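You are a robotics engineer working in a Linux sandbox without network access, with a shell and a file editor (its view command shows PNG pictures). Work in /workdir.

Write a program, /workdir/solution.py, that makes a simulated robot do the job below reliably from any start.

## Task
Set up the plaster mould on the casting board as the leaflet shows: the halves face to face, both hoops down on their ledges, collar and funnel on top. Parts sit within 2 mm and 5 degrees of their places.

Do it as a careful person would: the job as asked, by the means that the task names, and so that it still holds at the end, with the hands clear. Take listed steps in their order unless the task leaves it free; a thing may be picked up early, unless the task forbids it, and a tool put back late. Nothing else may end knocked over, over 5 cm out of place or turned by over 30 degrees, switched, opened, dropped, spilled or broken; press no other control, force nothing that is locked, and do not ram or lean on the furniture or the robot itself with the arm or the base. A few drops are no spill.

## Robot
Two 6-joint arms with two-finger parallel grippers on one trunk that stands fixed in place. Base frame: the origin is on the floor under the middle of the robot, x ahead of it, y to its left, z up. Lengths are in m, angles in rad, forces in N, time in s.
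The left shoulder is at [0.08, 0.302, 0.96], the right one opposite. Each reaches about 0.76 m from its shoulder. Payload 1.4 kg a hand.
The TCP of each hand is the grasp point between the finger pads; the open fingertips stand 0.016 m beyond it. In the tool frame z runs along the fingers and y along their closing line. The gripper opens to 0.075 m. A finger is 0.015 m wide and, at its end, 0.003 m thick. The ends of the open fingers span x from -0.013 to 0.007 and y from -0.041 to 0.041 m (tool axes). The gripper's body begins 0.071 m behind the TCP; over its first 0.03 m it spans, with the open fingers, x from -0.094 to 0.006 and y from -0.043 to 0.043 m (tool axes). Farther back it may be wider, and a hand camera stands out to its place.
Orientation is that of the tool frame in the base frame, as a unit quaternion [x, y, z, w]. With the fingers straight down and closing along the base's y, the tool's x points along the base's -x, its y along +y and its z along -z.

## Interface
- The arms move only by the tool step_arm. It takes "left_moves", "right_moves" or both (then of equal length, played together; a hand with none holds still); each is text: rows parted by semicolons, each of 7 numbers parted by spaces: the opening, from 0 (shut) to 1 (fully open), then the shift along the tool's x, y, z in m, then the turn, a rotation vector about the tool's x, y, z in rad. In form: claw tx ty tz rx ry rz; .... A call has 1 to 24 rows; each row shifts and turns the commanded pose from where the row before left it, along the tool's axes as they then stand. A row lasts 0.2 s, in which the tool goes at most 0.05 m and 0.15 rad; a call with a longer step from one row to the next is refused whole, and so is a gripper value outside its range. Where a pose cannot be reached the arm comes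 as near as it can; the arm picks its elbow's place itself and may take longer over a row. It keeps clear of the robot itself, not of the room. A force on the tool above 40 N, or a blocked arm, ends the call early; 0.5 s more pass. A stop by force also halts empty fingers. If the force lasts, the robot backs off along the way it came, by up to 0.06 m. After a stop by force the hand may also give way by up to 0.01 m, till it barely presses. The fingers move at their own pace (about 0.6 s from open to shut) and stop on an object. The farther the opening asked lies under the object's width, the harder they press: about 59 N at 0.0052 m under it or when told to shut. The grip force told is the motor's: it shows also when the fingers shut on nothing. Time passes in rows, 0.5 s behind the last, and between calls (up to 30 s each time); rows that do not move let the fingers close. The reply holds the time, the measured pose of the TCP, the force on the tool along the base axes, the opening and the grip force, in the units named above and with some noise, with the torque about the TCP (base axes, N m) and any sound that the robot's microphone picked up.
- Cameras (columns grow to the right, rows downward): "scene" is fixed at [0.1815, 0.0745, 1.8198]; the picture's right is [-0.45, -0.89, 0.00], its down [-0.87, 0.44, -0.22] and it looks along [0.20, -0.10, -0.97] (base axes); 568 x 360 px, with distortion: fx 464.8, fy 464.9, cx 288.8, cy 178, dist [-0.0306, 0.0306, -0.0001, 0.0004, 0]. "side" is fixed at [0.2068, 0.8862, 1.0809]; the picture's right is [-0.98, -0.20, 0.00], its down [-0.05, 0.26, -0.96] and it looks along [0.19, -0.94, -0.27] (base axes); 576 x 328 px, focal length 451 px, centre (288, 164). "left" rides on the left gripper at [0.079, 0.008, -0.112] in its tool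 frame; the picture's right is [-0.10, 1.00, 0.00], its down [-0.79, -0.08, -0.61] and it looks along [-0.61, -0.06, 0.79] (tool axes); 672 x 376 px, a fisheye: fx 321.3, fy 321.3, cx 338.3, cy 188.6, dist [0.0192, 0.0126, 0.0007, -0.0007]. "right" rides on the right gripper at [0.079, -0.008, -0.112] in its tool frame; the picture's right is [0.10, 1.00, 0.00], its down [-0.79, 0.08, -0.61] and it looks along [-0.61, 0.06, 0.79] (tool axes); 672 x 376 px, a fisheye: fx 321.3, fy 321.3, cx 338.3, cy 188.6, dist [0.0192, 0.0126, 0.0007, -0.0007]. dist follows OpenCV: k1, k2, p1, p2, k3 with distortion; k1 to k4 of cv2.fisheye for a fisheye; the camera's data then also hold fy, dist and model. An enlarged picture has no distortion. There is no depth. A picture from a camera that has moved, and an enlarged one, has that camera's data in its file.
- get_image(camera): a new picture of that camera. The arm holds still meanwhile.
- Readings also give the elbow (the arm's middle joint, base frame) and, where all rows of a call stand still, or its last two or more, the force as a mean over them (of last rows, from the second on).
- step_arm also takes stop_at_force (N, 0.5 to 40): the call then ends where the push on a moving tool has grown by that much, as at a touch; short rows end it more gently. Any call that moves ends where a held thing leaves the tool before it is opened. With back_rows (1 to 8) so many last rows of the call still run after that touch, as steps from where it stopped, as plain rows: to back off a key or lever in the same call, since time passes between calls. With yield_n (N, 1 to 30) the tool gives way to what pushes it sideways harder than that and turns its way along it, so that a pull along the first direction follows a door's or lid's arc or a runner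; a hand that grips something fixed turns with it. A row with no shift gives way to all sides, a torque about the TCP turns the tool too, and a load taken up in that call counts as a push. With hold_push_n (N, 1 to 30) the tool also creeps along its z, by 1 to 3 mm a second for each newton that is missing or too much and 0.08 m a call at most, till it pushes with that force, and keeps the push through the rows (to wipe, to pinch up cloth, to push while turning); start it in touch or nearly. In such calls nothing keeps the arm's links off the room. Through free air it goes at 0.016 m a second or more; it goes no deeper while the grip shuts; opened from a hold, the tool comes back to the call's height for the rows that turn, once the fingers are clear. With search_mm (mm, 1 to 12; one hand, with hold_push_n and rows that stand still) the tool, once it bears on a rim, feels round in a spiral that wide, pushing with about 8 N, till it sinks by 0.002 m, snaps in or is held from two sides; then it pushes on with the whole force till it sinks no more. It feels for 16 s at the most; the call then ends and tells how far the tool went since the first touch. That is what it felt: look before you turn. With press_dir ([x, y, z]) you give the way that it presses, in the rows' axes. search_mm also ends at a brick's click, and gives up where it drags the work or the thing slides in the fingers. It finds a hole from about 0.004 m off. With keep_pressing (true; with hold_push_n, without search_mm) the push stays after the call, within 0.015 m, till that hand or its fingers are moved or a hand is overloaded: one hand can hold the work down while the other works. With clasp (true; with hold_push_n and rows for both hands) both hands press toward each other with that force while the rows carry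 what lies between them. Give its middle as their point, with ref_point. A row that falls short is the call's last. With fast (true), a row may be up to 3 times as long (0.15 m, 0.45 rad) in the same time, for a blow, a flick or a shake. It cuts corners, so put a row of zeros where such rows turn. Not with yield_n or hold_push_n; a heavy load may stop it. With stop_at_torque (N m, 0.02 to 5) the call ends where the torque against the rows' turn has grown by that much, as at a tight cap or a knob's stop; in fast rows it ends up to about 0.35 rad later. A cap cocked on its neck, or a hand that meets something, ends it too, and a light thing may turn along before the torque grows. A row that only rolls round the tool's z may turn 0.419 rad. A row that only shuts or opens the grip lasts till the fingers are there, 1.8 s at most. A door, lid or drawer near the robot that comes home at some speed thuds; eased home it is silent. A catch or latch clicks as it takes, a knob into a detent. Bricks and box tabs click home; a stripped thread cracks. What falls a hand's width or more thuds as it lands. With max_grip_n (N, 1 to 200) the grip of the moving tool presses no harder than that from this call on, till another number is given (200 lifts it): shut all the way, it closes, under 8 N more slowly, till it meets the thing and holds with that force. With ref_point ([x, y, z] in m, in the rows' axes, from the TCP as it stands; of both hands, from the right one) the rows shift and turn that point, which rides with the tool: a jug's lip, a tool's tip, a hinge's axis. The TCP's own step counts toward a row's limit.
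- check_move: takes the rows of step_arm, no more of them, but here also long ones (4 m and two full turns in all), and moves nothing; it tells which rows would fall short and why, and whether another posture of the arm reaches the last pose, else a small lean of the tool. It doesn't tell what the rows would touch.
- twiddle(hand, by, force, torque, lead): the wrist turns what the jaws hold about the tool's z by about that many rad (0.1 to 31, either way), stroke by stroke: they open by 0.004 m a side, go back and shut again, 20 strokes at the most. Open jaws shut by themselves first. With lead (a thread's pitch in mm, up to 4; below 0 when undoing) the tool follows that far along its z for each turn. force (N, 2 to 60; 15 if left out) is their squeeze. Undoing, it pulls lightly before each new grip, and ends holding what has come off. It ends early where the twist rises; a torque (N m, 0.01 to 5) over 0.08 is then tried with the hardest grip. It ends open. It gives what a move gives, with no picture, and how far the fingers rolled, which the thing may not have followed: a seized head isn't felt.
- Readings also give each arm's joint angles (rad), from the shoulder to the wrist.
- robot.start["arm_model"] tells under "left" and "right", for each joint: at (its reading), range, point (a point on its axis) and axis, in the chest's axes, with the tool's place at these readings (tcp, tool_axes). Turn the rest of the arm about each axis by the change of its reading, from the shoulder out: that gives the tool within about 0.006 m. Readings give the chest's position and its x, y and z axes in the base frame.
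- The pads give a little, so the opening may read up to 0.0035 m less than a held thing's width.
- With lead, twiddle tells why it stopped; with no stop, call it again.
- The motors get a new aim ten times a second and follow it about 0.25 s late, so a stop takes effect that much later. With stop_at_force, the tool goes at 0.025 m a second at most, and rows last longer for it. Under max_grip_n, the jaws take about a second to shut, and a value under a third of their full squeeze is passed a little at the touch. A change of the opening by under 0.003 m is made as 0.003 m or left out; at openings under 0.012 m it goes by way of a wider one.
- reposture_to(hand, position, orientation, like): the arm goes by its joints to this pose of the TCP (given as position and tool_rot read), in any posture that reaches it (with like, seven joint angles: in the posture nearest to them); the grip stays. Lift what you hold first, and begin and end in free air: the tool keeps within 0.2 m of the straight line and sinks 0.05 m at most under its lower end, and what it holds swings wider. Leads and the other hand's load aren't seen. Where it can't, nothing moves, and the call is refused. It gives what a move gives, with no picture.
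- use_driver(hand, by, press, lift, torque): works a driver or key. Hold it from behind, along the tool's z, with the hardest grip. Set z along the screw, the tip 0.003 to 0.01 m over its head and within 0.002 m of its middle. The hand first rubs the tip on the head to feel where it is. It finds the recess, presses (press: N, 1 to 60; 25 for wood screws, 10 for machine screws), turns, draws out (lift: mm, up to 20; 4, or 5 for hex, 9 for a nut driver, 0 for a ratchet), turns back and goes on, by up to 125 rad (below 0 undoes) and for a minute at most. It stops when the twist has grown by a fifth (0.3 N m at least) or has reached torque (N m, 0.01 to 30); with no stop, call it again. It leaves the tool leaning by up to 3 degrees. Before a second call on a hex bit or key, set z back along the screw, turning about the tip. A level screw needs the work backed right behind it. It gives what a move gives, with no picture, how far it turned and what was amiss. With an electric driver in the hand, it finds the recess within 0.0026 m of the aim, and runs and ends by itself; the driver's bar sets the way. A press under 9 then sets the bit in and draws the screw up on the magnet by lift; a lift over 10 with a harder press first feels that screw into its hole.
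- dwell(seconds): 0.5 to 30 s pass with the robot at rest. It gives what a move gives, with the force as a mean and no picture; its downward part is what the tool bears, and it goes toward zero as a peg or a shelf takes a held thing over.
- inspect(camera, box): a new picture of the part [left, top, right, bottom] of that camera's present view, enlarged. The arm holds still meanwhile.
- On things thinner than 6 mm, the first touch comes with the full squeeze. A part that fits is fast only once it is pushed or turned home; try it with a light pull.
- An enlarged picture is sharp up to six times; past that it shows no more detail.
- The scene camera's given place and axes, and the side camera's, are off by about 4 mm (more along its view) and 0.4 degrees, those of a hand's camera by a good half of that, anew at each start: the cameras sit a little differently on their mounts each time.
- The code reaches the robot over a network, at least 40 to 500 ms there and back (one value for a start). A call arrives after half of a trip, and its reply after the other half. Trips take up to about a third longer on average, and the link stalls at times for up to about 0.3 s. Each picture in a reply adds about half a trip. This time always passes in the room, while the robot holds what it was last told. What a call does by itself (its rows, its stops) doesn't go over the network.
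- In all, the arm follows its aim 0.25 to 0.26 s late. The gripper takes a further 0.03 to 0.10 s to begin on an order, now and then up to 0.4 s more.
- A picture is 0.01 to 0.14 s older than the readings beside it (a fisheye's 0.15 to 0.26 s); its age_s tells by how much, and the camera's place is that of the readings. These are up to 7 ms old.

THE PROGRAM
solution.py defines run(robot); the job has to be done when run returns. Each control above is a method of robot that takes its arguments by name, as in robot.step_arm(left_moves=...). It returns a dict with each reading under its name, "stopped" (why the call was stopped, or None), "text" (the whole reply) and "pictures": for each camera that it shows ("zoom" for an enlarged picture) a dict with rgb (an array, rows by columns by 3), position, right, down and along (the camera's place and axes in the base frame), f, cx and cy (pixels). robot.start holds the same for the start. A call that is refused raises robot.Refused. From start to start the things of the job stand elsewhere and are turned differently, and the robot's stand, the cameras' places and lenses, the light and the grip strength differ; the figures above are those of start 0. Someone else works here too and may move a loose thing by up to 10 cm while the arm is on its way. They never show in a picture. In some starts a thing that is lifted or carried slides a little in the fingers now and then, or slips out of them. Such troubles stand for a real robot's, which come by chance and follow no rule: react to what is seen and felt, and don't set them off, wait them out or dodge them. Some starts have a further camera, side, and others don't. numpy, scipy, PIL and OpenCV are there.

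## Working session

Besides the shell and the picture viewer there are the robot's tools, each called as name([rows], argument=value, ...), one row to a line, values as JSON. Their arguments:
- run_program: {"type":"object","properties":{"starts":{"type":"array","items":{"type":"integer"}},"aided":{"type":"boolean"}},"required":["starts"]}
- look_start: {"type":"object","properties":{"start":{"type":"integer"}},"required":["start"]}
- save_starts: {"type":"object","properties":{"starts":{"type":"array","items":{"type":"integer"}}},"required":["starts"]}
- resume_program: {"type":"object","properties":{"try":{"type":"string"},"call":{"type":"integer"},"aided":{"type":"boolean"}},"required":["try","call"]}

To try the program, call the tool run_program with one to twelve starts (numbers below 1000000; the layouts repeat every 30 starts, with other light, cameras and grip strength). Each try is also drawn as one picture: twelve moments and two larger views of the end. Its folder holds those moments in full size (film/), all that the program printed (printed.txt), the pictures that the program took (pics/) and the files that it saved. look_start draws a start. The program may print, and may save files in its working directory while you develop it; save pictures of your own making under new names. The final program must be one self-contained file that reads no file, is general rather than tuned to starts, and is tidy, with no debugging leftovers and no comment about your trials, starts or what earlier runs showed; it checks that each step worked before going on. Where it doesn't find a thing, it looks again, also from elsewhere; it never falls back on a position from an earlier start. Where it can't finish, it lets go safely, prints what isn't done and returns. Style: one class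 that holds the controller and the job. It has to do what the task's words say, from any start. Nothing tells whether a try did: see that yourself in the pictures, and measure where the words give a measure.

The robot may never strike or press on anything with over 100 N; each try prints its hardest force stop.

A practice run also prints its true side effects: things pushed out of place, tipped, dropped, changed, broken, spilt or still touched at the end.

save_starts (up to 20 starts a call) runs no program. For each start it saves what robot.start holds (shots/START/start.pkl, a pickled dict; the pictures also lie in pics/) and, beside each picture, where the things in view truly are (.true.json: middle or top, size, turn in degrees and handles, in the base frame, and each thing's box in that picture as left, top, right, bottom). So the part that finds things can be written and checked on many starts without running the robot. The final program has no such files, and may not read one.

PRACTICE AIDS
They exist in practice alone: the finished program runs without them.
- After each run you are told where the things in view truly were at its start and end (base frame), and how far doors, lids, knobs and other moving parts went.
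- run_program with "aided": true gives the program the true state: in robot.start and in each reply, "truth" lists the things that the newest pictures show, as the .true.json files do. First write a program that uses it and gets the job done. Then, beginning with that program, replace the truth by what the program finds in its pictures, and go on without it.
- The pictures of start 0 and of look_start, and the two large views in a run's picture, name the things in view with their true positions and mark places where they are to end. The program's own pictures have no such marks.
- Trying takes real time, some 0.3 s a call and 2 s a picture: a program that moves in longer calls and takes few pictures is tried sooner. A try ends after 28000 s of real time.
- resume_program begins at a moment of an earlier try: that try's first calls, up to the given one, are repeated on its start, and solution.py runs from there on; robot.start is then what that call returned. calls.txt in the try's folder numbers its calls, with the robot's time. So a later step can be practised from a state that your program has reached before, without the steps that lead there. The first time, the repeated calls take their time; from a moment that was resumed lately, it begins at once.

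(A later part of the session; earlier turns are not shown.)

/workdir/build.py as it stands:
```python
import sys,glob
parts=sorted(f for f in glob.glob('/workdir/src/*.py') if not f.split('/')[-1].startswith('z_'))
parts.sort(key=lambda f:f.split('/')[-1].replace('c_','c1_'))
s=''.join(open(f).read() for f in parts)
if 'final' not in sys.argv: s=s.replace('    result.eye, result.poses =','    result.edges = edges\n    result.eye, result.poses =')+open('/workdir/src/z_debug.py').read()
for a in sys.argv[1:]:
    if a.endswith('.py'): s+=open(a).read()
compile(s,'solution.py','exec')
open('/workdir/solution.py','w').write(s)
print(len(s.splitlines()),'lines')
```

run_program(starts=[240,241,242,245,246,248,252,253,256,258,262,263])

```text
start 240: the program ran to its end; ended at 473 s after 354 calls; force stops 0; side effects: none; picture: runs/061_start240/film.png
truly, at the start (base frame, m): casting board middle [0.44, 0.13, 0.763], turned -90.0 degrees; plaster mould foot middle [0.302, 0.095, 0.763], turned -19.0 degrees; plaster mould half middle [0.555, 0.213, 0.793], turned 57.0 degrees; plaster mould half middle [0.556, -0.019, 0.793], turned -53.0 degrees; blue mould hoop middle [0.308, 0.292, 0.757], turned -67.0 degrees; red mould hoop middle [0.565, 0.352, 0.757], turned -82.0 degrees; plaster mould collar middle [0.427, -0.03, 0.76], turned 154.0 degrees; yellow funnel middle [0.299, -0.016, 0.781], turned -105.0 degrees; funnel holder middle [0.299, -0.016, 0.76], turned -105.0 degrees
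truly, at the end (base frame, m): casting board middle [0.44, 0.13, 0.763], turned -90.0 degrees; plaster mould foot middle [0.439, 0.13, 0.783], turned -90.0 degrees; plaster mould half middle [0.439, 0.106, 0.833], turned -90.0 degrees; plaster mould half middle [0.439, 0.154, 0.833], turned 90.0 degrees; blue mould hoop middle [0.439, 0.13, 0.815], turned -90.0 degrees; red mould hoop middle [0.439, 0.131, 0.849], turned -90.0 degrees; plaster mould collar middle [0.439, 0.13, 0.88], turned 90.0 degrees; yellow funnel middle [0.44, 0.13, 0.9], turned -59.0 degrees
The mould is set up.

start 241: the program ran to its end; ended at 615 s after 414 calls; force stops 0; side effects: none; picture: runs/061_start241/film.png
truly, at the start (base frame, m): casting board middle [0.475, 0.056, 0.763], turned -44.0 degrees; plaster mould foot middle [0.217, 0.155, 0.763], turned 121.0 degrees; plaster mould half middle [0.34, 0.026, 0.793], turned 122.0 degrees; plaster mould half middle [0.631, 0.071, 0.793], turned -151.0 degrees; blue mould hoop middle [0.354, 0.161, 0.757], turned -37.0 degrees; red mould hoop middle [0.45, 0.232, 0.757], turned 27.0 degrees; plaster mould collar middle [0.576, -0.155, 0.76], turned 70.0 degrees; yellow funnel middle [0.456, -0.08, 0.781], turned -37.0 degrees; funnel holder middle [0.456, -0.08, 0.76], turned -37.0 degrees; plaster mould leaflet middle [0.668, 0.285, 0.883], turned -42.0 degrees
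truly, at the end (base frame, m): casting board middle [0.475, 0.056, 0.763], turned -44.0 degrees; plaster mould foot middle [0.475, 0.056, 0.783], turned 135.0 degrees; plaster mould half middle [0.458, 0.073, 0.833], turned 135.0 degrees; plaster mould half middle [0.492, 0.039, 0.833], turned -45.0 degrees; blue mould hoop middle [0.475, 0.056, 0.815], turned -45.0 degrees; red mould hoop middle [0.474, 0.056, 0.849], turned -45.0 degrees; plaster mould collar middle [0.475, 0.056, 0.88], turned 136.0 degrees; yellow funnel middle [0.475, 0.056, 0.9], turned -8.0 degrees; brass thumb nut middle [0.179, 0.556, 0.757], turned 135.0 degrees; brass thumb nut middle [0.221, 0.599, 0.757], turned 135.0 degrees; short frame rail middle [0.111, 0.667, 0.757], turned -135.0 degrees; unfired bud vase middle [0.488, 0.686, 0.788], turned -45.0 degrees; long frame rail middle [0.151, 0.815, 0.757], turned 135.0 degrees
The mould is set up.

start 242: the program ran to its end; ended at 577 s after 406 calls; force stops 0; side effects: none; picture: runs/061_start242/film.png
truly, at the start (base frame, m): casting board middle [0.487, 0.174, 0.763], turned -89.0 degrees; plaster mould foot middle [0.356, 0.103, 0.763], turned -129.0 degrees; plaster mould half middle [0.546, 0.025, 0.793], turned -33.0 degrees; plaster mould half middle [0.516, -0.09, 0.793], turned -62.0 degrees; blue mould hoop middle [0.531, 0.403, 0.757], turned 11.0 degrees; red mould hoop middle [0.605, 0.184, 0.757], turned -92.0 degrees; plaster mould collar middle [0.389, -0.118, 0.76], turned -74.0 degrees; yellow funnel middle [0.363, -0.016, 0.781], turned -96.0 degrees; funnel holder middle [0.363, -0.016, 0.76], turned -96.0 degrees
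truly, at the end (base frame, m): casting board middle [0.487, 0.174, 0.763], turned -89.0 degrees; plaster mould foot middle [0.487, 0.174, 0.783], turned 90.0 degrees; plaster mould half middle [0.487, 0.15, 0.833], turned -89.0 degrees; plaster mould half middle [0.486, 0.198, 0.833], turned 91.0 degrees; blue mould hoop middle [0.486, 0.174, 0.815], turned -89.0 degrees; red mould hoop middle [0.487, 0.174, 0.849], turned -89.0 degrees; plaster mould collar middle [0.487, 0.174, 0.88], turned -89.0 degrees; yellow funnel middle [0.487, 0.175, 0.9], turned -69.0 degrees
Trouble: the blue didn't go home.
The mould is set up.

start 245: the program ran to its end; ended at 654 s after 415 calls; force stops 0; side effects: none; picture: runs/061_start245/film.png
truly, at the start (base frame, m): casting board middle [0.589, -0.026, 0.763], turned 31.0 degrees; plaster mould foot middle [0.414, 0.038, 0.763], turned -36.0 degrees; plaster mould half middle [0.388, -0.221, 0.793], turned 56.0 degrees; plaster mould half middle [0.687, -0.174, 0.793], turned -93.0 degrees; blue mould hoop middle [0.52, 0.24, 0.757], turned 87.0 degrees; red mould hoop middle [0.635, 0.139, 0.757], turned 117.0 degrees; plaster mould collar middle [0.488, -0.214, 0.76], turned -131.0 degrees; yellow funnel middle [0.442, -0.069, 0.781], turned -79.0 degrees; funnel holder middle [0.442, -0.069, 0.76], turned -79.0 degrees
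truly, at the end (base frame, m): casting board middle [0.589, -0.026, 0.763], turned 31.0 degrees; plaster mould foot middle [0.59, -0.026, 0.783], turned 31.0 degrees; plaster mould half middle [0.61, -0.013, 0.833], turned 31.0 degrees; plaster mould half middle [0.569, -0.038, 0.833], turned -149.0 degrees; blue mould hoop middle [0.589, -0.026, 0.815], turned 31.0 degrees; red mould hoop middle [0.589, -0.026, 0.849], turned -149.0 degrees; plaster mould collar middle [0.589, -0.026, 0.88], turned -149.0 degrees; yellow funnel middle [0.589, -0.026, 0.9], turned -135.0 degrees
The mould is set up.

start 246: the program ran to its end; ended at 605 s after 405 calls; force stops 0; side effects: none; picture: runs/061_start246/film.png
truly, at the start (base frame, m): casting board middle [0.486, 0.052, 0.763], turned -89.0 degrees; plaster mould foot middle [0.641, 0.11, 0.763], turned -93.0 degrees; plaster mould half middle [0.35, 0.044, 0.793], turned -101.0 degrees; plaster mould half middle [0.588, -0.076, 0.793], turned 99.0 degrees; blue mould hoop middle [0.378, 0.2, 0.757], turned -89.0 degrees; red mould hoop middle [0.564, 0.345, 0.757], turned 5.0 degrees; plaster mould collar middle [0.489, -0.156, 0.76], turned 104.0 degrees; yellow funnel middle [0.355, -0.06, 0.781], turned -71.0 degrees; funnel holder middle [0.355, -0.06, 0.76], turned -71.0 degrees
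truly, at the end (base frame, m): casting board middle [0.486, 0.052, 0.763], turned -89.0 degrees; plaster mould foot middle [0.486, 0.052, 0.783], turned -89.0 degrees; plaster mould half middle [0.486, 0.028, 0.833], turned -90.0 degrees; plaster mould half middle [0.486, 0.076, 0.833], turned 90.0 degrees; blue mould hoop middle [0.486, 0.052, 0.815], turned -90.0 degrees; red mould hoop middle [0.486, 0.052, 0.849], turned -90.0 degrees; plaster mould collar middle [0.486, 0.051, 0.88], turned 90.0 degrees; yellow funnel middle [0.486, 0.052, 0.9], turned -54.0 degrees
Trouble: the half isn't where it was.
The mould is set up.

start 248: the program ran to its end; ended at 595 s after 390 calls; force stops 0; side effects: none; picture: runs/061_start248/film.png
truly, at the start (base frame, m): casting board middle [0.498, 0.066, 0.763], turned -86.0 degrees; plaster mould foot middle [0.38, 0.277, 0.763], turned -72.0 degrees; plaster mould half middle [0.61, 0.074, 0.793], turned 8.0 degrees; plaster mould half middle [0.535, -0.143, 0.793], turned -158.0 degrees; blue mould hoop middle [0.487, 0.334, 0.757], turned 106.0 degrees; red mould hoop middle [0.6, 0.259, 0.757], turned -90.0 degrees; plaster mould collar middle [0.397, -0.146, 0.76], turned 178.0 degrees; yellow funnel middle [0.375, 0.075, 0.781], turned -56.0 degrees; funnel holder middle [0.375, 0.075, 0.76], turned -56.0 degrees
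truly, at the end (base frame, m): casting board middle [0.498, 0.066, 0.763], turned -86.0 degrees; plaster mould foot middle [0.499, 0.066, 0.783], turned -86.0 degrees; plaster mould half middle [0.5, 0.042, 0.833], turned -86.0 degrees; plaster mould half middle [0.497, 0.09, 0.833], turned 94.0 degrees; blue mould hoop middle [0.499, 0.066, 0.815], turned 94.0 degrees; red mould hoop middle [0.498, 0.066, 0.849], turned -86.0 degrees; plaster mould collar middle [0.498, 0.065, 0.88], turned 94.0 degrees; yellow funnel middle [0.498, 0.065, 0.9], turned 31.0 degrees
Trouble: the blue didn't go home.
The mould is set up.

start 252: the program ran to its end; ended at 542 s after 367 calls; force stops 0; side effects: none; picture: runs/061_start252/film.png
truly, at the start (base frame, m): casting board middle [0.497, 0.103, 0.763], turned -68.0 degrees; plaster mould foot middle [0.427, 0.275, 0.763], turned 85.0 degrees; plaster mould half middle [0.45, -0.154, 0.793], turned -161.0 degrees; plaster mould half middle [0.615, -0.167, 0.793], turned -153.0 degrees; blue mould hoop middle [0.357, 0.123, 0.757], turned -99.0 degrees; red mould hoop middle [0.539, 0.321, 0.757], turned -129.0 degrees; plaster mould collar middle [0.47, -0.056, 0.76], turned -162.0 degrees; yellow funnel middle [0.363, -0.053, 0.781], turned -102.0 degrees; funnel holder middle [0.363, -0.053, 0.76], turned -102.0 degrees
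truly, at the end (base frame, m): casting board middle [0.497, 0.103, 0.763], turned -68.0 degrees; plaster mould foot middle [0.497, 0.103, 0.783], turned 112.0 degrees; plaster mould half middle [0.487, 0.126, 0.833], turned 112.0 degrees; plaster mould half middle [0.505, 0.081, 0.833], turned -68.0 degrees; blue mould hoop middle [0.496, 0.104, 0.815], turned -69.0 degrees; red mould hoop middle [0.496, 0.104, 0.849], turned 111.0 degrees; plaster mould collar middle [0.496, 0.104, 0.88], turned 112.0 degrees; yellow funnel middle [0.496, 0.104, 0.9], turned -75.0 degrees
Trouble: the half isn't where it was.
The mould is set up.

start 253: the program ran to its end; ended at 527 s after 366 calls; force stops 0; side effects: none; picture: runs/061_start253/film.png
truly, at the start (base frame, m): casting board middle [0.563, 0.16, 0.763], turned 91.0 degrees; plaster mould foot middle [0.381, 0.31, 0.763], turned 77.0 degrees; plaster mould half middle [0.52, -0.068, 0.793], turned -150.0 degrees; plaster mould half middle [0.624, -0.06, 0.793], turned -91.0 degrees; blue mould hoop middle [0.483, 0.32, 0.757], turned -93.0 degrees; red mould hoop middle [0.615, 0.307, 0.757], turned -79.0 degrees; plaster mould collar middle [0.417, 0.177, 0.76], turned -167.0 degrees; yellow funnel middle [0.404, 0.013, 0.781], turned -68.0 degrees; funnel holder middle [0.404, 0.013, 0.76], turned -68.0 degrees
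truly, at the end (base frame, m): casting board middle [0.563, 0.16, 0.763], turned 91.0 degrees; plaster mould foot middle [0.563, 0.16, 0.783], turned 91.0 degrees; plaster mould half middle [0.563, 0.136, 0.833], turned -90.0 degrees; plaster mould half middle [0.563, 0.184, 0.833], turned 90.0 degrees; blue mould hoop middle [0.563, 0.16, 0.815], turned 90.0 degrees; red mould hoop middle [0.564, 0.161, 0.849], turned 91.0 degrees; plaster mould collar middle [0.563, 0.16, 0.88], turned 90.0 degrees; yellow funnel middle [0.562, 0.16, 0.9], turned -46.0 degrees
The mould is set up.

start 256: the program ran to its end; ended at 512 s after 368 calls; force stops 0; side effects: none; picture: runs/061_start256/film.png
truly, at the start (base frame, m): casting board middle [0.467, 0.018, 0.763], turned 177.0 degrees; plaster mould foot middle [0.348, 0.188, 0.763], turned 44.0 degrees; plaster mould half middle [0.369, -0.268, 0.793], turned -104.0 degrees; plaster mould half middle [0.571, -0.25, 0.793], turned -156.0 degrees; blue mould hoop middle [0.483, 0.205, 0.757], turned -87.0 degrees; red mould hoop middle [0.595, 0.179, 0.757], turned 4.0 degrees; plaster mould collar middle [0.46, -0.249, 0.76], turned -109.0 degrees; yellow funnel middle [0.435, -0.111, 0.781], turned -66.0 degrees; brass thumb nut middle [0.62, 0.517, 0.757], turned 90.0 degrees
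truly, at the end (base frame, m): casting board middle [0.467, 0.018, 0.763], turned 177.0 degrees; plaster mould foot middle [0.467, 0.019, 0.783], turned -3.0 degrees; plaster mould half middle [0.443, 0.02, 0.833], turned 177.0 degrees; plaster mould half middle [0.491, 0.017, 0.833], turned -3.0 degrees; blue mould hoop middle [0.467, 0.019, 0.815], turned -3.0 degrees; red mould hoop middle [0.467, 0.019, 0.849], turned -3.0 degrees; plaster mould collar middle [0.467, 0.019, 0.88], turned 177.0 degrees; yellow funnel middle [0.467, 0.018, 0.9], turned -49.0 degrees
Trouble: the left arm stopped short: stopped in row 9 (left hand): the held thing left the tool; the commanded pose is now the measured one.
The mould is set up.

start 258: the program ran to its end; ended at 1309 s after 1017 calls; force stops 0; side effects: none; picture: runs/061_start258/film.png
truly, at the start (base frame, m): casting board middle [0.606, 0.141, 0.763], turned -70.0 degrees; plaster mould foot middle [0.517, 0.457, 0.763], turned -73.0 degrees; plaster mould half middle [0.468, 0.094, 0.793], turned -179.0 degrees; plaster mould half middle [0.566, -0.004, 0.793], turned -19.0 degrees; blue mould hoop middle [0.583, 0.331, 0.757], turned -93.0 degrees; red mould hoop middle [0.425, 0.24, 0.757], turned 99.0 degrees; plaster mould collar middle [0.476, -0.127, 0.76], turned 131.0 degrees; yellow funnel middle [0.418, 0.001, 0.781], turned -64.0 degrees; funnel holder middle [0.418, 0.001, 0.76], turned -64.0 degrees
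truly, at the end (base frame, m): casting board middle [0.606, 0.141, 0.763], turned -70.0 degrees; plaster mould foot middle [0.606, 0.14, 0.783], turned 110.0 degrees; plaster mould half middle [0.597, 0.162, 0.833], turned 111.0 degrees; plaster mould half middle [0.614, 0.117, 0.833], turned -69.0 degrees; blue mould hoop middle [0.606, 0.14, 0.815], turned 111.0 degrees; red mould hoop middle [0.606, 0.14, 0.849], turned 110.0 degrees; plaster mould collar middle [0.605, 0.14, 0.88], turned -69.0 degrees; yellow funnel middle [0.605, 0.14, 0.9], turned 0.0 degrees
Trouble: the foot caught on its way down.
Trouble: the half caught on its way down.
Trouble: the half couldn't be lined up.
Trouble: the half caught on its way down.
Trouble: the blue caught on its way down.
Trouble: the blue caught on its way down.
Trouble: the blue caught on its way down.
Trouble: the blue caught on its way down.
Trouble: the blue caught on its way down.
Trouble: the blue caught on its way down.
Trouble: the blue caught on its way down.
Trouble: the blue caught on its way down.
Trouble: the blue caught on its way down.
Trouble: the blue caught on its way down.
Trouble: the blue caught on its way down.
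Trouble: the blue caught on its way down.
The mould is set up.

start 262: the program ran to its end; ended at 666 s after 486 calls; force stops 0; side effects: none; picture: runs/061_start262/film.png
truly, at the start (base frame, m): casting board middle [0.651, 0.073, 0.763], turned 5.0 degrees; plaster mould foot middle [0.475, 0.128, 0.763], turned -176.0 degrees; plaster mould half middle [0.464, 0.041, 0.793], turned -155.0 degrees; plaster mould half middle [0.623, -0.109, 0.793], turned -64.0 degrees; blue mould hoop middle [0.494, 0.296, 0.757], turned 156.0 degrees; red mould hoop middle [0.691, 0.268, 0.757], turned -142.0 degrees; plaster mould collar middle [0.524, -0.161, 0.76], turned 21.0 degrees; yellow funnel middle [0.484, -0.064, 0.781], turned -75.0 degrees; funnel holder middle [0.484, -0.064, 0.76], turned -75.0 degrees
truly, at the end (base frame, m): casting board middle [0.651, 0.073, 0.763], turned 5.0 degrees; plaster mould foot middle [0.652, 0.073, 0.783], turned -175.0 degrees; plaster mould half middle [0.627, 0.071, 0.833], turned -175.0 degrees; plaster mould half middle [0.675, 0.075, 0.833], turned 5.0 degrees; blue mould hoop middle [0.651, 0.073, 0.815], turned -175.0 degrees; red mould hoop middle [0.651, 0.073, 0.849], turned -175.0 degrees; plaster mould collar middle [0.651, 0.073, 0.88], turned 5.0 degrees; yellow funnel middle [0.651, 0.074, 0.9], turned -66.0 degrees
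Trouble: the foot caught on its way down.
Trouble: the foot couldn't be lined up.
The mould is set up.

start 263: the program ran to its end; ended at 592 s after 378 calls; force stops 0; side effects: none; picture: runs/061_start263/film.png
truly, at the start (base frame, m): casting board middle [0.425, -0.027, 0.763], turned -98.0 degrees; plaster mould foot middle [0.312, 0.147, 0.763], turned -109.0 degrees; plaster mould half middle [0.299, -0.004, 0.793], turned -159.0 degrees; plaster mould half middle [0.48, -0.207, 0.793], turned -157.0 degrees; blue mould hoop middle [0.412, 0.129, 0.757], turned -76.0 degrees; red mould hoop middle [0.513, 0.161, 0.757], turned -102.0 degrees; plaster mould collar middle [0.377, -0.262, 0.76], turned 82.0 degrees; yellow funnel middle [0.295, -0.161, 0.781], turned -89.0 degrees; funnel holder middle [0.295, -0.161, 0.76], turned -89.0 degrees; plaster mould leaflet middle [0.701, -0.057, 0.883], turned -92.0 degrees
truly, at the end (base frame, m): casting board middle [0.425, -0.027, 0.763], turned -98.0 degrees; plaster mould foot middle [0.424, -0.027, 0.783], turned -98.0 degrees; plaster mould half middle [0.421, -0.051, 0.833], turned -98.0 degrees; plaster mould half middle [0.427, -0.003, 0.833], turned 82.0 degrees; blue mould hoop middle [0.424, -0.027, 0.815], turned -98.0 degrees; red mould hoop middle [0.424, -0.027, 0.849], turned -98.0 degrees; plaster mould collar middle [0.424, -0.027, 0.88], turned 82.0 degrees; yellow funnel middle [0.424, -0.026, 0.9], turned 0.0 degrees
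Trouble: the blue didn't go home.
The mould is set up.
```

```bash
cd /workdir && python3 build.py; grep -E "TROUBLE|PLAN|PLACE|lower|SEATED|picked" runs/052_start168/log.txt | sed -E 's/ +/ /g' | awk '/PLAN blue/{f=1} /PLAN red/{f=0} f' | cut -c1-200
```

```text
2139 lines
[ 521.3] PLAN blue left cost 21.4 lean 24 width 3 grip [-47.08 3.25 21.81] spot (array([0.55, 0.33]), 45) 0.7s
[ 543.5] lower 24->0 (-2.7 1.0 -1.8) (-1.1 -0.8 -1.1) (0.8 1.0 0.6) (-1.0 -0.2 -0.4) [ 0. 0.08 -0.04] j3 1.17
[ 553.8] picked width 2.0 force 32.9 in-hand off [-0.29 0.14 1.7 -0.4 -0.31 -0.17]
[ 567.2] lower 30->4 (-1.1 -0.4 -1.4) (-1.1 0.9 -1.2) (0.4 -0.9 0.5) (-0.3 -0.0 0.1) [ 0.01 0.15 -0.04] j3 1.43
[ 568.6] lower 4->-2 (-0.9 -0.4 -2.6) [-0.07 0.31 -0.05] j3 1.43
[ 574.3] PLAN blue left cost 6.0 lean 42 width 59 grip [-34.35 0. 20.95] spot None 0.1s
[ 592.6] lower 24->0 (2.9 -0.1 3.5) (-0.3 -0.2 0.6) (-2.1 -0.4 -2.9) (-0.7 0.2 -0.9) [0.12 0.26 0.11] j3 1.69
[ 601.5] picked width 58.0 force 31.1 in-hand off [-1.42 -0.02 0.63 0.08 -0.05 0.15]
[ 601.5] PLACE blue 0
[ 623.1] lower 78->38 (-1.1 -0.4 1.0) (0.8 -0.6 -0.3) (0.5 -0.1 1.4) (0.1 0.1 0.9) (1.2 -0.1 4.5) (0.3 -0.2 -2.7) [-0.1 0.04 0.07] j3 0.80
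[ 634.3] lower 38->2 (-1.2 0.4 -5.0) (-0.2 0.9 -6.1) [0.28 0.13 0.1 ] j3 0.83
[ 634.3] TROUBLE the blue caught on its way down 
[ 638.5] PLACE blue 0
[ 654.5] lower 78->38 (-0.6 0.4 -4.7) (-1.6 -0.2 -4.8) (1.5 0.7 5.4) (-1.1 0.0 -1.8) (0.2 0.5 -1.0) (-1.1 -1.1 2.6) [-0.26 0.04 0.1 ] j3 0.80
[ 665.9] lower 38->2 (0.2 0.5 -1.1) (0.2 0.4 -7.2) [0.37 0.25 0.2 ] j3 0.85
[ 665.9] TROUBLE the blue caught on its way down 
[ 670.1] PLACE blue 0
[ 684.7] lower 78->38 (-1.6 0.1 -8.0) (-1.5 0.2 -2.6) (0.3 -0.1 0.1) (-0.3 -0.1 -5.4) (-0.5 0.4 0.4) (-0.7 -0.0 -3.2) [ 0.03 0.2 -0. ] j3 0.81
[ 696.0] lower 38->2 (-1.2 0.0 -3.5) (-0.3 1.1 -6.7) [ 0.35 0.2 -0.07] j3 0.85
[ 696.0] TROUBLE the blue caught on its way down 
[ 714.7] lower 30->4 (0.7 0.0 -1.3) (1.8 0.6 0.4) (-0.3 0.1 -0.2) (-1.1 -0.0 -0.8) [ 0.02 0.43 -0.03] j3 1.60
[ 716.3] lower 4->-2 (0.2 0.3 -3.0) [ 0.03 0.05 -0.01] j3 1.60
[ 722.0] PLAN blue left cost 4.9 lean 48 width 59 grip [ 5.95 -0. 20.35] spot None 0.1s
[ 737.0] lower 24->0 (-0.3 -0.2 0.3) (0.4 0.5 0.5) (2.5 0.4 2.3) (-0.8 0.2 -2.1) [ 0.09 0.23 -0.18] j3 1.61
[ 747.0] picked width 58.0 force 31.5 in-hand off [ 1.02 -0.18 -0.41 0.4 0.39 -0.28]
[ 747.0] PLACE blue 1
[ 766.2] lower 78->38 (-0.7 -0.5 -4.2) (0.5 -0.5 -1.3) (0.1 -0.3 4.6) (0.2 -0.2 3.7) (0.5 -0.5 1.7) (1.6 1.3 4.4) [-0.08 -0.55 0.16] j3 0.87
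[ 783.7] lower 38->2 (0.6 -0.4 -0.8) (1.3 -0.2 0.4) (1.1 -0.1 0.1) (0.7 -0.4 -0.7) (0.7 -0.1 -0.8) (1.4 -0.4 1.8) [-0.06 -0.69 0.02] j3 0.94
[ 802.3] SEATED blue
```

run_program(starts=[258])

```text
start 258: the program ran to its end; ended at 518 s after 396 calls; force stops 0; side effects: none; picture: runs/062_start258/film.png
truly, at the start (base frame, m): casting board middle [0.606, 0.141, 0.763], turned -70.0 degrees; plaster mould foot middle [0.517, 0.457, 0.763], turned -73.0 degrees; plaster mould half middle [0.468, 0.094, 0.793], turned -179.0 degrees; plaster mould half middle [0.566, -0.004, 0.793], turned -19.0 degrees; blue mould hoop middle [0.583, 0.331, 0.757], turned -93.0 degrees; red mould hoop middle [0.425, 0.24, 0.757], turned 99.0 degrees; plaster mould collar middle [0.476, -0.127, 0.76], turned 131.0 degrees; yellow funnel middle [0.418, 0.001, 0.781], turned -64.0 degrees; funnel holder middle [0.418, 0.001, 0.76], turned -64.0 degrees
truly, at the end (base frame, m): casting board middle [0.606, 0.141, 0.763], turned -70.0 degrees; plaster mould foot middle [0.605, 0.14, 0.783], turned 110.0 degrees; plaster mould half middle [0.597, 0.163, 0.833], turned 110.0 degrees; plaster mould half middle [0.614, 0.118, 0.833], turned -70.0 degrees; blue mould hoop middle [0.606, 0.14, 0.815], turned -70.0 degrees; red mould hoop middle [0.606, 0.141, 0.849], turned 110.0 degrees; plaster mould collar middle [0.606, 0.141, 0.88], turned 110.0 degrees; yellow funnel middle [0.605, 0.141, 0.9], turned -75.0 degrees
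Trouble: the blue caught on its way down.
The mould is set up.
```

```bash
cd /workdir; ls; wc -l src/*.py; md5sum solution.py /tmp/solution_final_b.py
```

```text
armdata.pkl
build.py
cal
cal_arm.py
cal_arm2.py
cal_arm3.py
cal_ba.py
cal_fing.py
cal_fing2.py
cal_fit.py
cal_fit2.py
cal_geo.py
cal_get.py
dev.py
ed.py
exp
explib.py
kin.py
layouts.pkl
lg.sh
log.txt
mont.py
pics
replay.py
runs
shots
sm.sh
solution.py
src
start0
t_cams.py
t_clut.py
t_easel.py
t_easel2.py
t_easel3.py
t_edge.py
t_ext.py
t_ext2.py
t_ext3.py
t_fix.py
t_fun.py
t_funcal.py
t_fv.py
t_lag.py
t_lags.py
t_lying.py
t_mc.py
t_plan.py
t_prop.py
t_reg.py
t_show.py
t_survey.py
t_sv.py
t_tmp.py
t_tmp2.py
tidy.py
tmp.png
    78 src/a_base.py
    13 src/b_paints.py
   121 src/c2_search.py
   307 src/c_vision.py
    70 src/d_shapes.py
   184 src/e_arm.py
   170 src/f_kit.py
   274 src/g_motion.py
   328 src/h_sight.py
   179 src/i_plan.py
   248 src/j_job.py
   166 src/z_debug.py
  2138 total
1f72716ff477ffd2d6fd0d8fdcf24a8a  solution.py
c8f77040cb1c0111c64abb55315c9207  /tmp/solution_final_b.py
```

```bash
cd /workdir; cat src/g_motion.py
```

```text
class MouldJob:
    """Controller and job. One Kalman filter holds both arms' errors and every part's pose, in the scene camera's
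    idea of the base frame. A step that fails raises RuntimeError; the job then draws back, looks and plans anew."""

    def __init__(self, robot):
        self.robot = robot
        self.reply = robot.start
        self.things = [Record(kind=kind, shape=SHAPES[kind], slot=slice(6 * i, 6 * i + 6), pose=None, rest=np.eye(4),
                              arm=None, mounted=False, placed=False, relayed=False, alarms=0, failures=[],
                              count=0, support=0.0)
                       for i, kind in enumerate(("board", "holder") + STEPS)]
        self.board, self.holder = self.things[:2]
        self.table, self.easel, self.clutter, self.surveys, self.fallen = None, None, [], 0, set()
        self.arms = []
        for i, hand in enumerate(SIDES):
            first, read = 6 * len(self.things) + len(ARM_MEAN) * i, self.reading(hand)
            self.arms.append(Record(hand=hand, slot=slice(first, first + len(ARM_MEAN)), model=ARM_MEAN.copy(),
                                    mount=None, read=read, aim=read, slack=np.zeros(6), drag=np.ones(6), parked=False,
                                    parking=parking(hand, robot.start["pictures"]["scene"]["position"]),
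                                    width=self.reply[hand + "_grip_width"], opening=FULL_OPENING,
                                    thing=None, target=None, grip=None))
        self.covariance = block_diag(np.zeros((6 * len(self.things),) * 2), *(arm_prior(hand) for hand in SIDES))
        shared = np.zeros((len(self.covariance), 6))
        for arm in self.arms:
            shared[arm.slot][BASE] = lever(shoulder(arm.hand) - [*WORK_MIDDLE, TABLE]) * SCENE_SPREAD
        self.covariance += shared @ shared.T

    # ------------------------------------------------------------ where the arms are

    def reading(self, hand):
        """The joint angles as read, sharpened by the reading of the tool's pose."""
        joints = np.delete(self.reply[hand + "_joint angles"], 2)
        tool = pose(self.reply[hand + "_position"], Rotation.from_quat(self.reply[hand + "_tool_rot"]).as_matrix())
        rates = jacobian(hand, joints)[0] / READING_SPREAD[:, None]
        miss = gap(forward(hand, joints), tool) / READING_SPREAD
        return joints + np.linalg.solve(rates.T @ rates + np.eye(6) / 0.6e-3 ** 2, rates.T @ miss)

    def error_terms(self, arm, read, slack):
        """The matrix that turns an arm's first 24 model numbers into true minus read joint angles."""
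        return np.hstack([np.eye(6), np.diag(jacobian(arm.hand, read)[1]), -np.diag(slack), np.eye(6)])

    def error(self, arm, read, slack):
        return self.error_terms(arm, read, slack) @ arm.model[:BASE.start]

    def joints(self, arm):
        return arm.read + self.error(arm, arm.read, arm.slack)

    def base(self, arm):
        return nudged(pose(shoulder(arm.hand)), arm.model[BASE]) @ pose(-shoulder(arm.hand))

    def tool(self, arm, joints=None):
        return self.base(arm) @ forward(arm.hand, self.joints(arm) if joints is None else joints)

    def joints_for(self, arm, tool):
        return backward(arm.hand, inverse(self.base(arm)) @ tool)

    def margin(self, arm, joints):
        """How far true joint angles keep from the ends of their range."""
        read = joints - self.error(arm, arm.read, np.zeros(6))
        return (BOUNDS - np.maximum(read @ LIMITS.T, joints @ LIMITS.T)).min(-1)

    def tool_rates(self, arm):
        """The tool's nudge for a change of the filter's state."""
        rates = np.zeros((6, len(self.covariance)))
        own = rates[:, arm.slot]
        own[:, :BASE.start] = jacobian(arm.hand, self.joints(arm))[0] @ self.error_terms(arm, arm.read, arm.slack)
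        own[:, BASE] = lever(self.tool(arm)[:3, 3] - shoulder(arm.hand))
        return rates

    def doubt(self, arm):
        """The standard deviation of the tool's place relative to the board."""
        rates = self.tool_rates(arm)[:3]
        rates[:, self.board.slot] = -np.eye(6)[:3]
        return float(np.sqrt(np.trace(rates @ self.covariance @ rates.T)))

    # ------------------------------------------------------------ moving

    def take_readings(self, reply):
        self.reply = reply
        for arm in self.arms:
            if arm.hand + "_position" not in reply:
                continue
            read = self.reading(arm.hand)
            moved, arm.read, arm.width = read - arm.read, read, reply[arm.hand + "_grip_width"]
            arm.slack = np.clip(arm.slack + moved / np.maximum(PLAY, 1.5e-3), -1, 1)
            kept, passing = np.exp(-size(moved) / 0.8), np.arange(arm.slot.start, arm.slot.stop)[PASSING]
            arm.model[PASSING] *= kept
            self.covariance[passing] *= kept
            self.covariance[:, passing] *= kept
            self.covariance[passing, passing] += (1 - kept ** 2) * ARM_SPREAD[PASSING] ** 2
            if arm.thing:
                arm.thing.pose = self.tool(arm) @ arm.thing.in_hand

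    def holds(self, arm):
        """Whether the opening fits the grip."""
        width = arm.grip.width
        return max(width - 4.5 * MM, 0.3 * width) < arm.width < width + 2.5 * MM + 0.025 * arm.grip.twist

    def play(self, arm, aims):
        """Sends commanded joint angles as rows, in as many calls as it takes."""
        rows, last = [], arm.aim
        for aim in aims:
            step = gap(forward(arm.hand, last), forward(arm.hand, aim))
            count = int(max(size(step[:3]) / 0.045, size(step[3:]) / 0.135)) + 1
            rows += list(np.linspace(last, aim, count + 1)[1:])
            last = aim
        for batch in np.array_split(rows, (len(rows) + 23) // 24):
            frames = forward(arm.hand, np.r_[[arm.aim], batch])
            steps = [(arm.opening / FULL_OPENING, *gap(np.eye(4), step)) for step in inverse(frames[:-1]) @ frames[1:]]
            text = "; ".join(" ".join(f"{value:.7f}" for value in step) for step in steps)
            self.take_readings(self.robot.step_arm(**{arm.hand + "_moves": text}, max_grip_n=SQUEEZE))
            arm.aim, arm.parked = batch[-1], False
            if self.reply["stopped"] or np.abs(arm.aim - arm.read).max() > 0.15:
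                arm.aim = arm.read
                raise RuntimeError(f"the {arm.hand} arm stopped short: {self.reply['stopped']}")
            if arm.thing and not self.holds(arm):
                raise RuntimeError(f"the {arm.thing.kind} slipped")

    def drive(self, arm, path, free=True):
        """Follows true joint angles, one set a row, leading each joint by its friction and play in the way it turns.

        After a move through free air, what the joints still lack corrects the idea of the commanded pose.
        """
        goal, way, slack, aims = self.joints(arm), np.zeros(6), arm.slack, []
        start, weight = goal, KIT[arm.thing.kind].weight if arm.thing else 0.0
        for joints in path:
            moving = np.abs(joints - goal) > 0.5e-3
            way, goal = np.where(moving, np.sign(joints - goal), way), np.where(moving, joints, goal)
            slack = np.where(way != 0, way, slack)
            rates, torques = jacobian(arm.hand, goal)
            friction = FRICTION + FRICTION_PER_TORQUE * np.abs(torques)
            read = goal - self.error(arm, goal - arm.model[OFFSETS], slack)
            aims.append(read + friction * arm.drag * way + DROOP * weight * rates[2])
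        self.play(arm, aims + aims[-1:] * (1 + (len(aims) > 5)))
        turned_back = (way * (goal - start) < 0) | (np.ptp(np.r_[[start], path], axis=0) > 0.03)
        arm.slack = np.where(turned_back, slack, arm.slack)
        if free:
            lack, gain = np.clip(read - arm.read, -0.04, 0.04), 0.1 / (1 + (2 * SCATTER / friction) ** 2)
            dragged = (lack + np.sign(lack) * friction) * (np.abs(lack) > SCATTER)
            arm.aim = arm.aim - 0.4 * np.where(way != 0, lack, dragged)
            arm.drag = np.clip(arm.drag + gain * np.clip(lack * way / friction, -1, 1), 0.5, 1.8)

    def glide(self, arm, goal, pace=8 * MM, free=True):
        """Takes the tool along a straight line, at so much a row."""
        start = self.tool(arm)
        step = gap(start, goal)
        count = int(max(size(step[:3]), 0.15 * size(step[3:])) / pace) + 1
        path = self.joints_for(arm, np.array([nudged(start, step * (row + 1) / count) for row in range(count)]))
        if self.margin(arm, path[-1]) < min(0.0, self.margin(arm, self.joints(arm))):
            raise RuntimeError(f"the {arm.hand} arm can't reach that far")
        self.drive(arm, path, free)

    def rise(self, arm, by, pace=8 * MM):
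        """Takes the tool straight up, letting it lean where the reach ends."""
        path, count = [self.joints(arm)], int(by / pace) + 1
        for _ in range(count):
            path.append(displaced(arm.hand, path[-1], by / count * UP))
        self.drive(arm, path[1:])

    def offset(self, arm, goal):
        """The nudge that would take the held part, or else the tool, to where it belongs with the tool at a goal."""
        point = arm.thing.in_hand if arm.thing else np.eye(4)
        return gap(self.tool(arm) @ point, goal @ point)

    def miss(self, arm, goal):
        return size(self.offset(arm, goal) * MISS_WEIGHTS)

    def inch(self, arm, goal, free=True):
        """A short move toward a pose with those joints that gain more than they scatter; False if there are none."""
        joints, point = self.joints(arm), arm.thing.pose[:3, 3] if arm.thing else self.tool(arm)[:3, 3]
        rates = MISS_WEIGHTS[:, None] * lever(point - self.tool(arm)[:3, 3]) @ jacobian(arm.hand, joints)[0]
        wanted, used = self.offset(arm, goal) * MISS_WEIGHTS, rates * JOINT_SETS[:, None]
        moves = (inverse(np.swapaxes(used, 1, 2) @ used + 2e-5 * np.eye(6)) @ (wanted @ used)[..., None])[..., 0]
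        left = ((moves @ rates.T - wanted) ** 2).sum(1) + 0.5 * ((used * SCATTER) ** 2).sum((1, 2))
        move = moves[left.argmin()]
        if not move.any() or self.margin(arm, joints + move) < min(0.0, self.margin(arm, joints)):
            return False
        count = int(size(self.offset(arm, goal)[:3]) / (3 * MM)) + 1
        self.drive(arm, np.linspace(joints, joints + move, count + 1)[1:], free)
        return True

    def settle(self, arm, goal, within, tries=3, free=True):
        """Corrects the joints until the tool rests at a pose."""
        for _ in range(tries):
            if self.miss(arm, goal) < within:
                break
            if self.miss(arm, goal) > 3.5 * MM:
                self.glide(arm, goal, free=free)
            elif not self.inch(arm, goal, free):
                break

    def come_to_rest(self, arm):
        for _ in range(4):
            before = self.tool(arm)
            self.take_readings(self.robot.dwell(seconds=0.5))
            if size(gap(before, self.tool(arm))[:3]) < 0.6 * MM:
                break

    def work_jaws(self, arm, opening):
        arm.opening = opening
        self.play(arm, [arm.aim] * (6 if opening == 0 else 3))

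    def spheres(self, arm):
        """Centres (tool frame) and radii that cover the hand and what it holds."""
        if not arm.thing:
            return hand_points(max(arm.opening, arm.width)), HAND.radii
        load = carry(arm.thing.in_hand, np.r_[arm.thing.shape.points[::5], arm.thing.shape.corners[::3]])
        return np.r_[hand_points(arm.width), load], np.r_[HAND.radii, np.zeros(len(load))]

    def surroundings(self, besides=None):
        """All that stands on the table."""
        return self.clutter + self.scenery()[1:] + [thing for thing in self.standing() if thing is not besides]

    def other(self, arm):
        return self.arms[arm is self.arms[0]]

    def obstacles(self, arm):
        """All that this arm's hand must keep off, the table apart."""
        return self.surroundings() + [TRUNK, Record(shape=SHAPES["hand"], pose=self.tool(self.other(arm)))]

    def standing(self):
        return [thing for thing in self.things if thing.pose is not None and not thing.arm]

    def inland(self, places):
        """How far places lie within the table's edge."""
        top, = self.table.shape.solids
        return (top.offsets[:-2] - places[:, :2] @ top.normals[:-2, :2].T).min(1)

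    def route(self, arm, goal, floor=0.0):
        """The lowest way, not under a floor, to some joint angles that is clear and keeps a load over the table."""
        start, (centres, radii) = self.joints(arm), self.spheres(arm)
        bodies, wanted = self.obstacles(arm) + [TABLE_LEVEL], min(14 * MM + 1.5 * self.doubt(arm), 50 * MM)
        best, best_lack = None, np.inf
        for level, back in ROUTE_CHOICES:
            def raised(joints, inward=0.0):
                place = forward(arm.hand, joints)[:3, 3]
                toward = (shoulder(arm.hand) - place) * [1, 1, 0]
                up = max(TABLE + max(level, floor) - place[2], 0)
                share = min(inward, size(toward) - 0.22) / size(toward)
                return displaced(arm.hand, joints, up * UP + share * toward) if up or inward else joints
            ends = raised(start), raised(goal)
            corners = [start, ends[0], raised((ends[0] + ends[1]) / 2, back), ends[1], goal]
            path = [start]
            for a, b in zip(corners, corners[1:]):
                step = gap(forward(arm.hand, a), forward(arm.hand, b))
                count = np.ceil(max(size(step[:3]) / 0.012, np.abs(b - a).max() / 0.04, size(step[3:]) / 0.055))
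                path += list(np.linspace(a, b, int(count) + 1)[1:])
            tools = self.tool(arm, np.array(path))
            gaps = clearance(carry(tools, centres), radii, bodies)
            away = [np.linalg.norm(tools[:, :3, 3] - tools[end, :3, 3], axis=1) for end in (0, -1)]
            allowed = np.minimum(wanted, np.minimum(gaps[0] + 0.15 * away[0], gaps[-1] + 0.15 * away[1]) - 2 * MM)
            lack = (allowed - gaps).max()
            if arm.thing:
                inland = self.inland((tools @ arm.thing.in_hand)[:, :3, 3])
                lack = max(lack, 0.1 * (min(inland[0], inland[-1], 70 * MM) - 20 * MM - inland.min()))
            if lack < best_lack and gaps.min() > min(gaps[0], gaps[-1], 5 * MM) - 2 * MM:
                best, best_lack = np.array(path), lack
            if best_lack <= 0:
                break
        if best is None:
            raise RuntimeError(f"no free way for the {arm.hand} arm")
        return best

    def travel(self, arm, goal):
        """Goes to some joint angles; high over the table while it isn't known where everything stands."""
        floor = 0.0 if self.surveys and not self.lost() else 0.2
        self.drive(arm, self.route(arm, goal, floor)[::-2][::-1])

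    def park(self, arm):
        if not arm.parked:
            self.travel(arm, arm.parking)
            arm.parked = True
```

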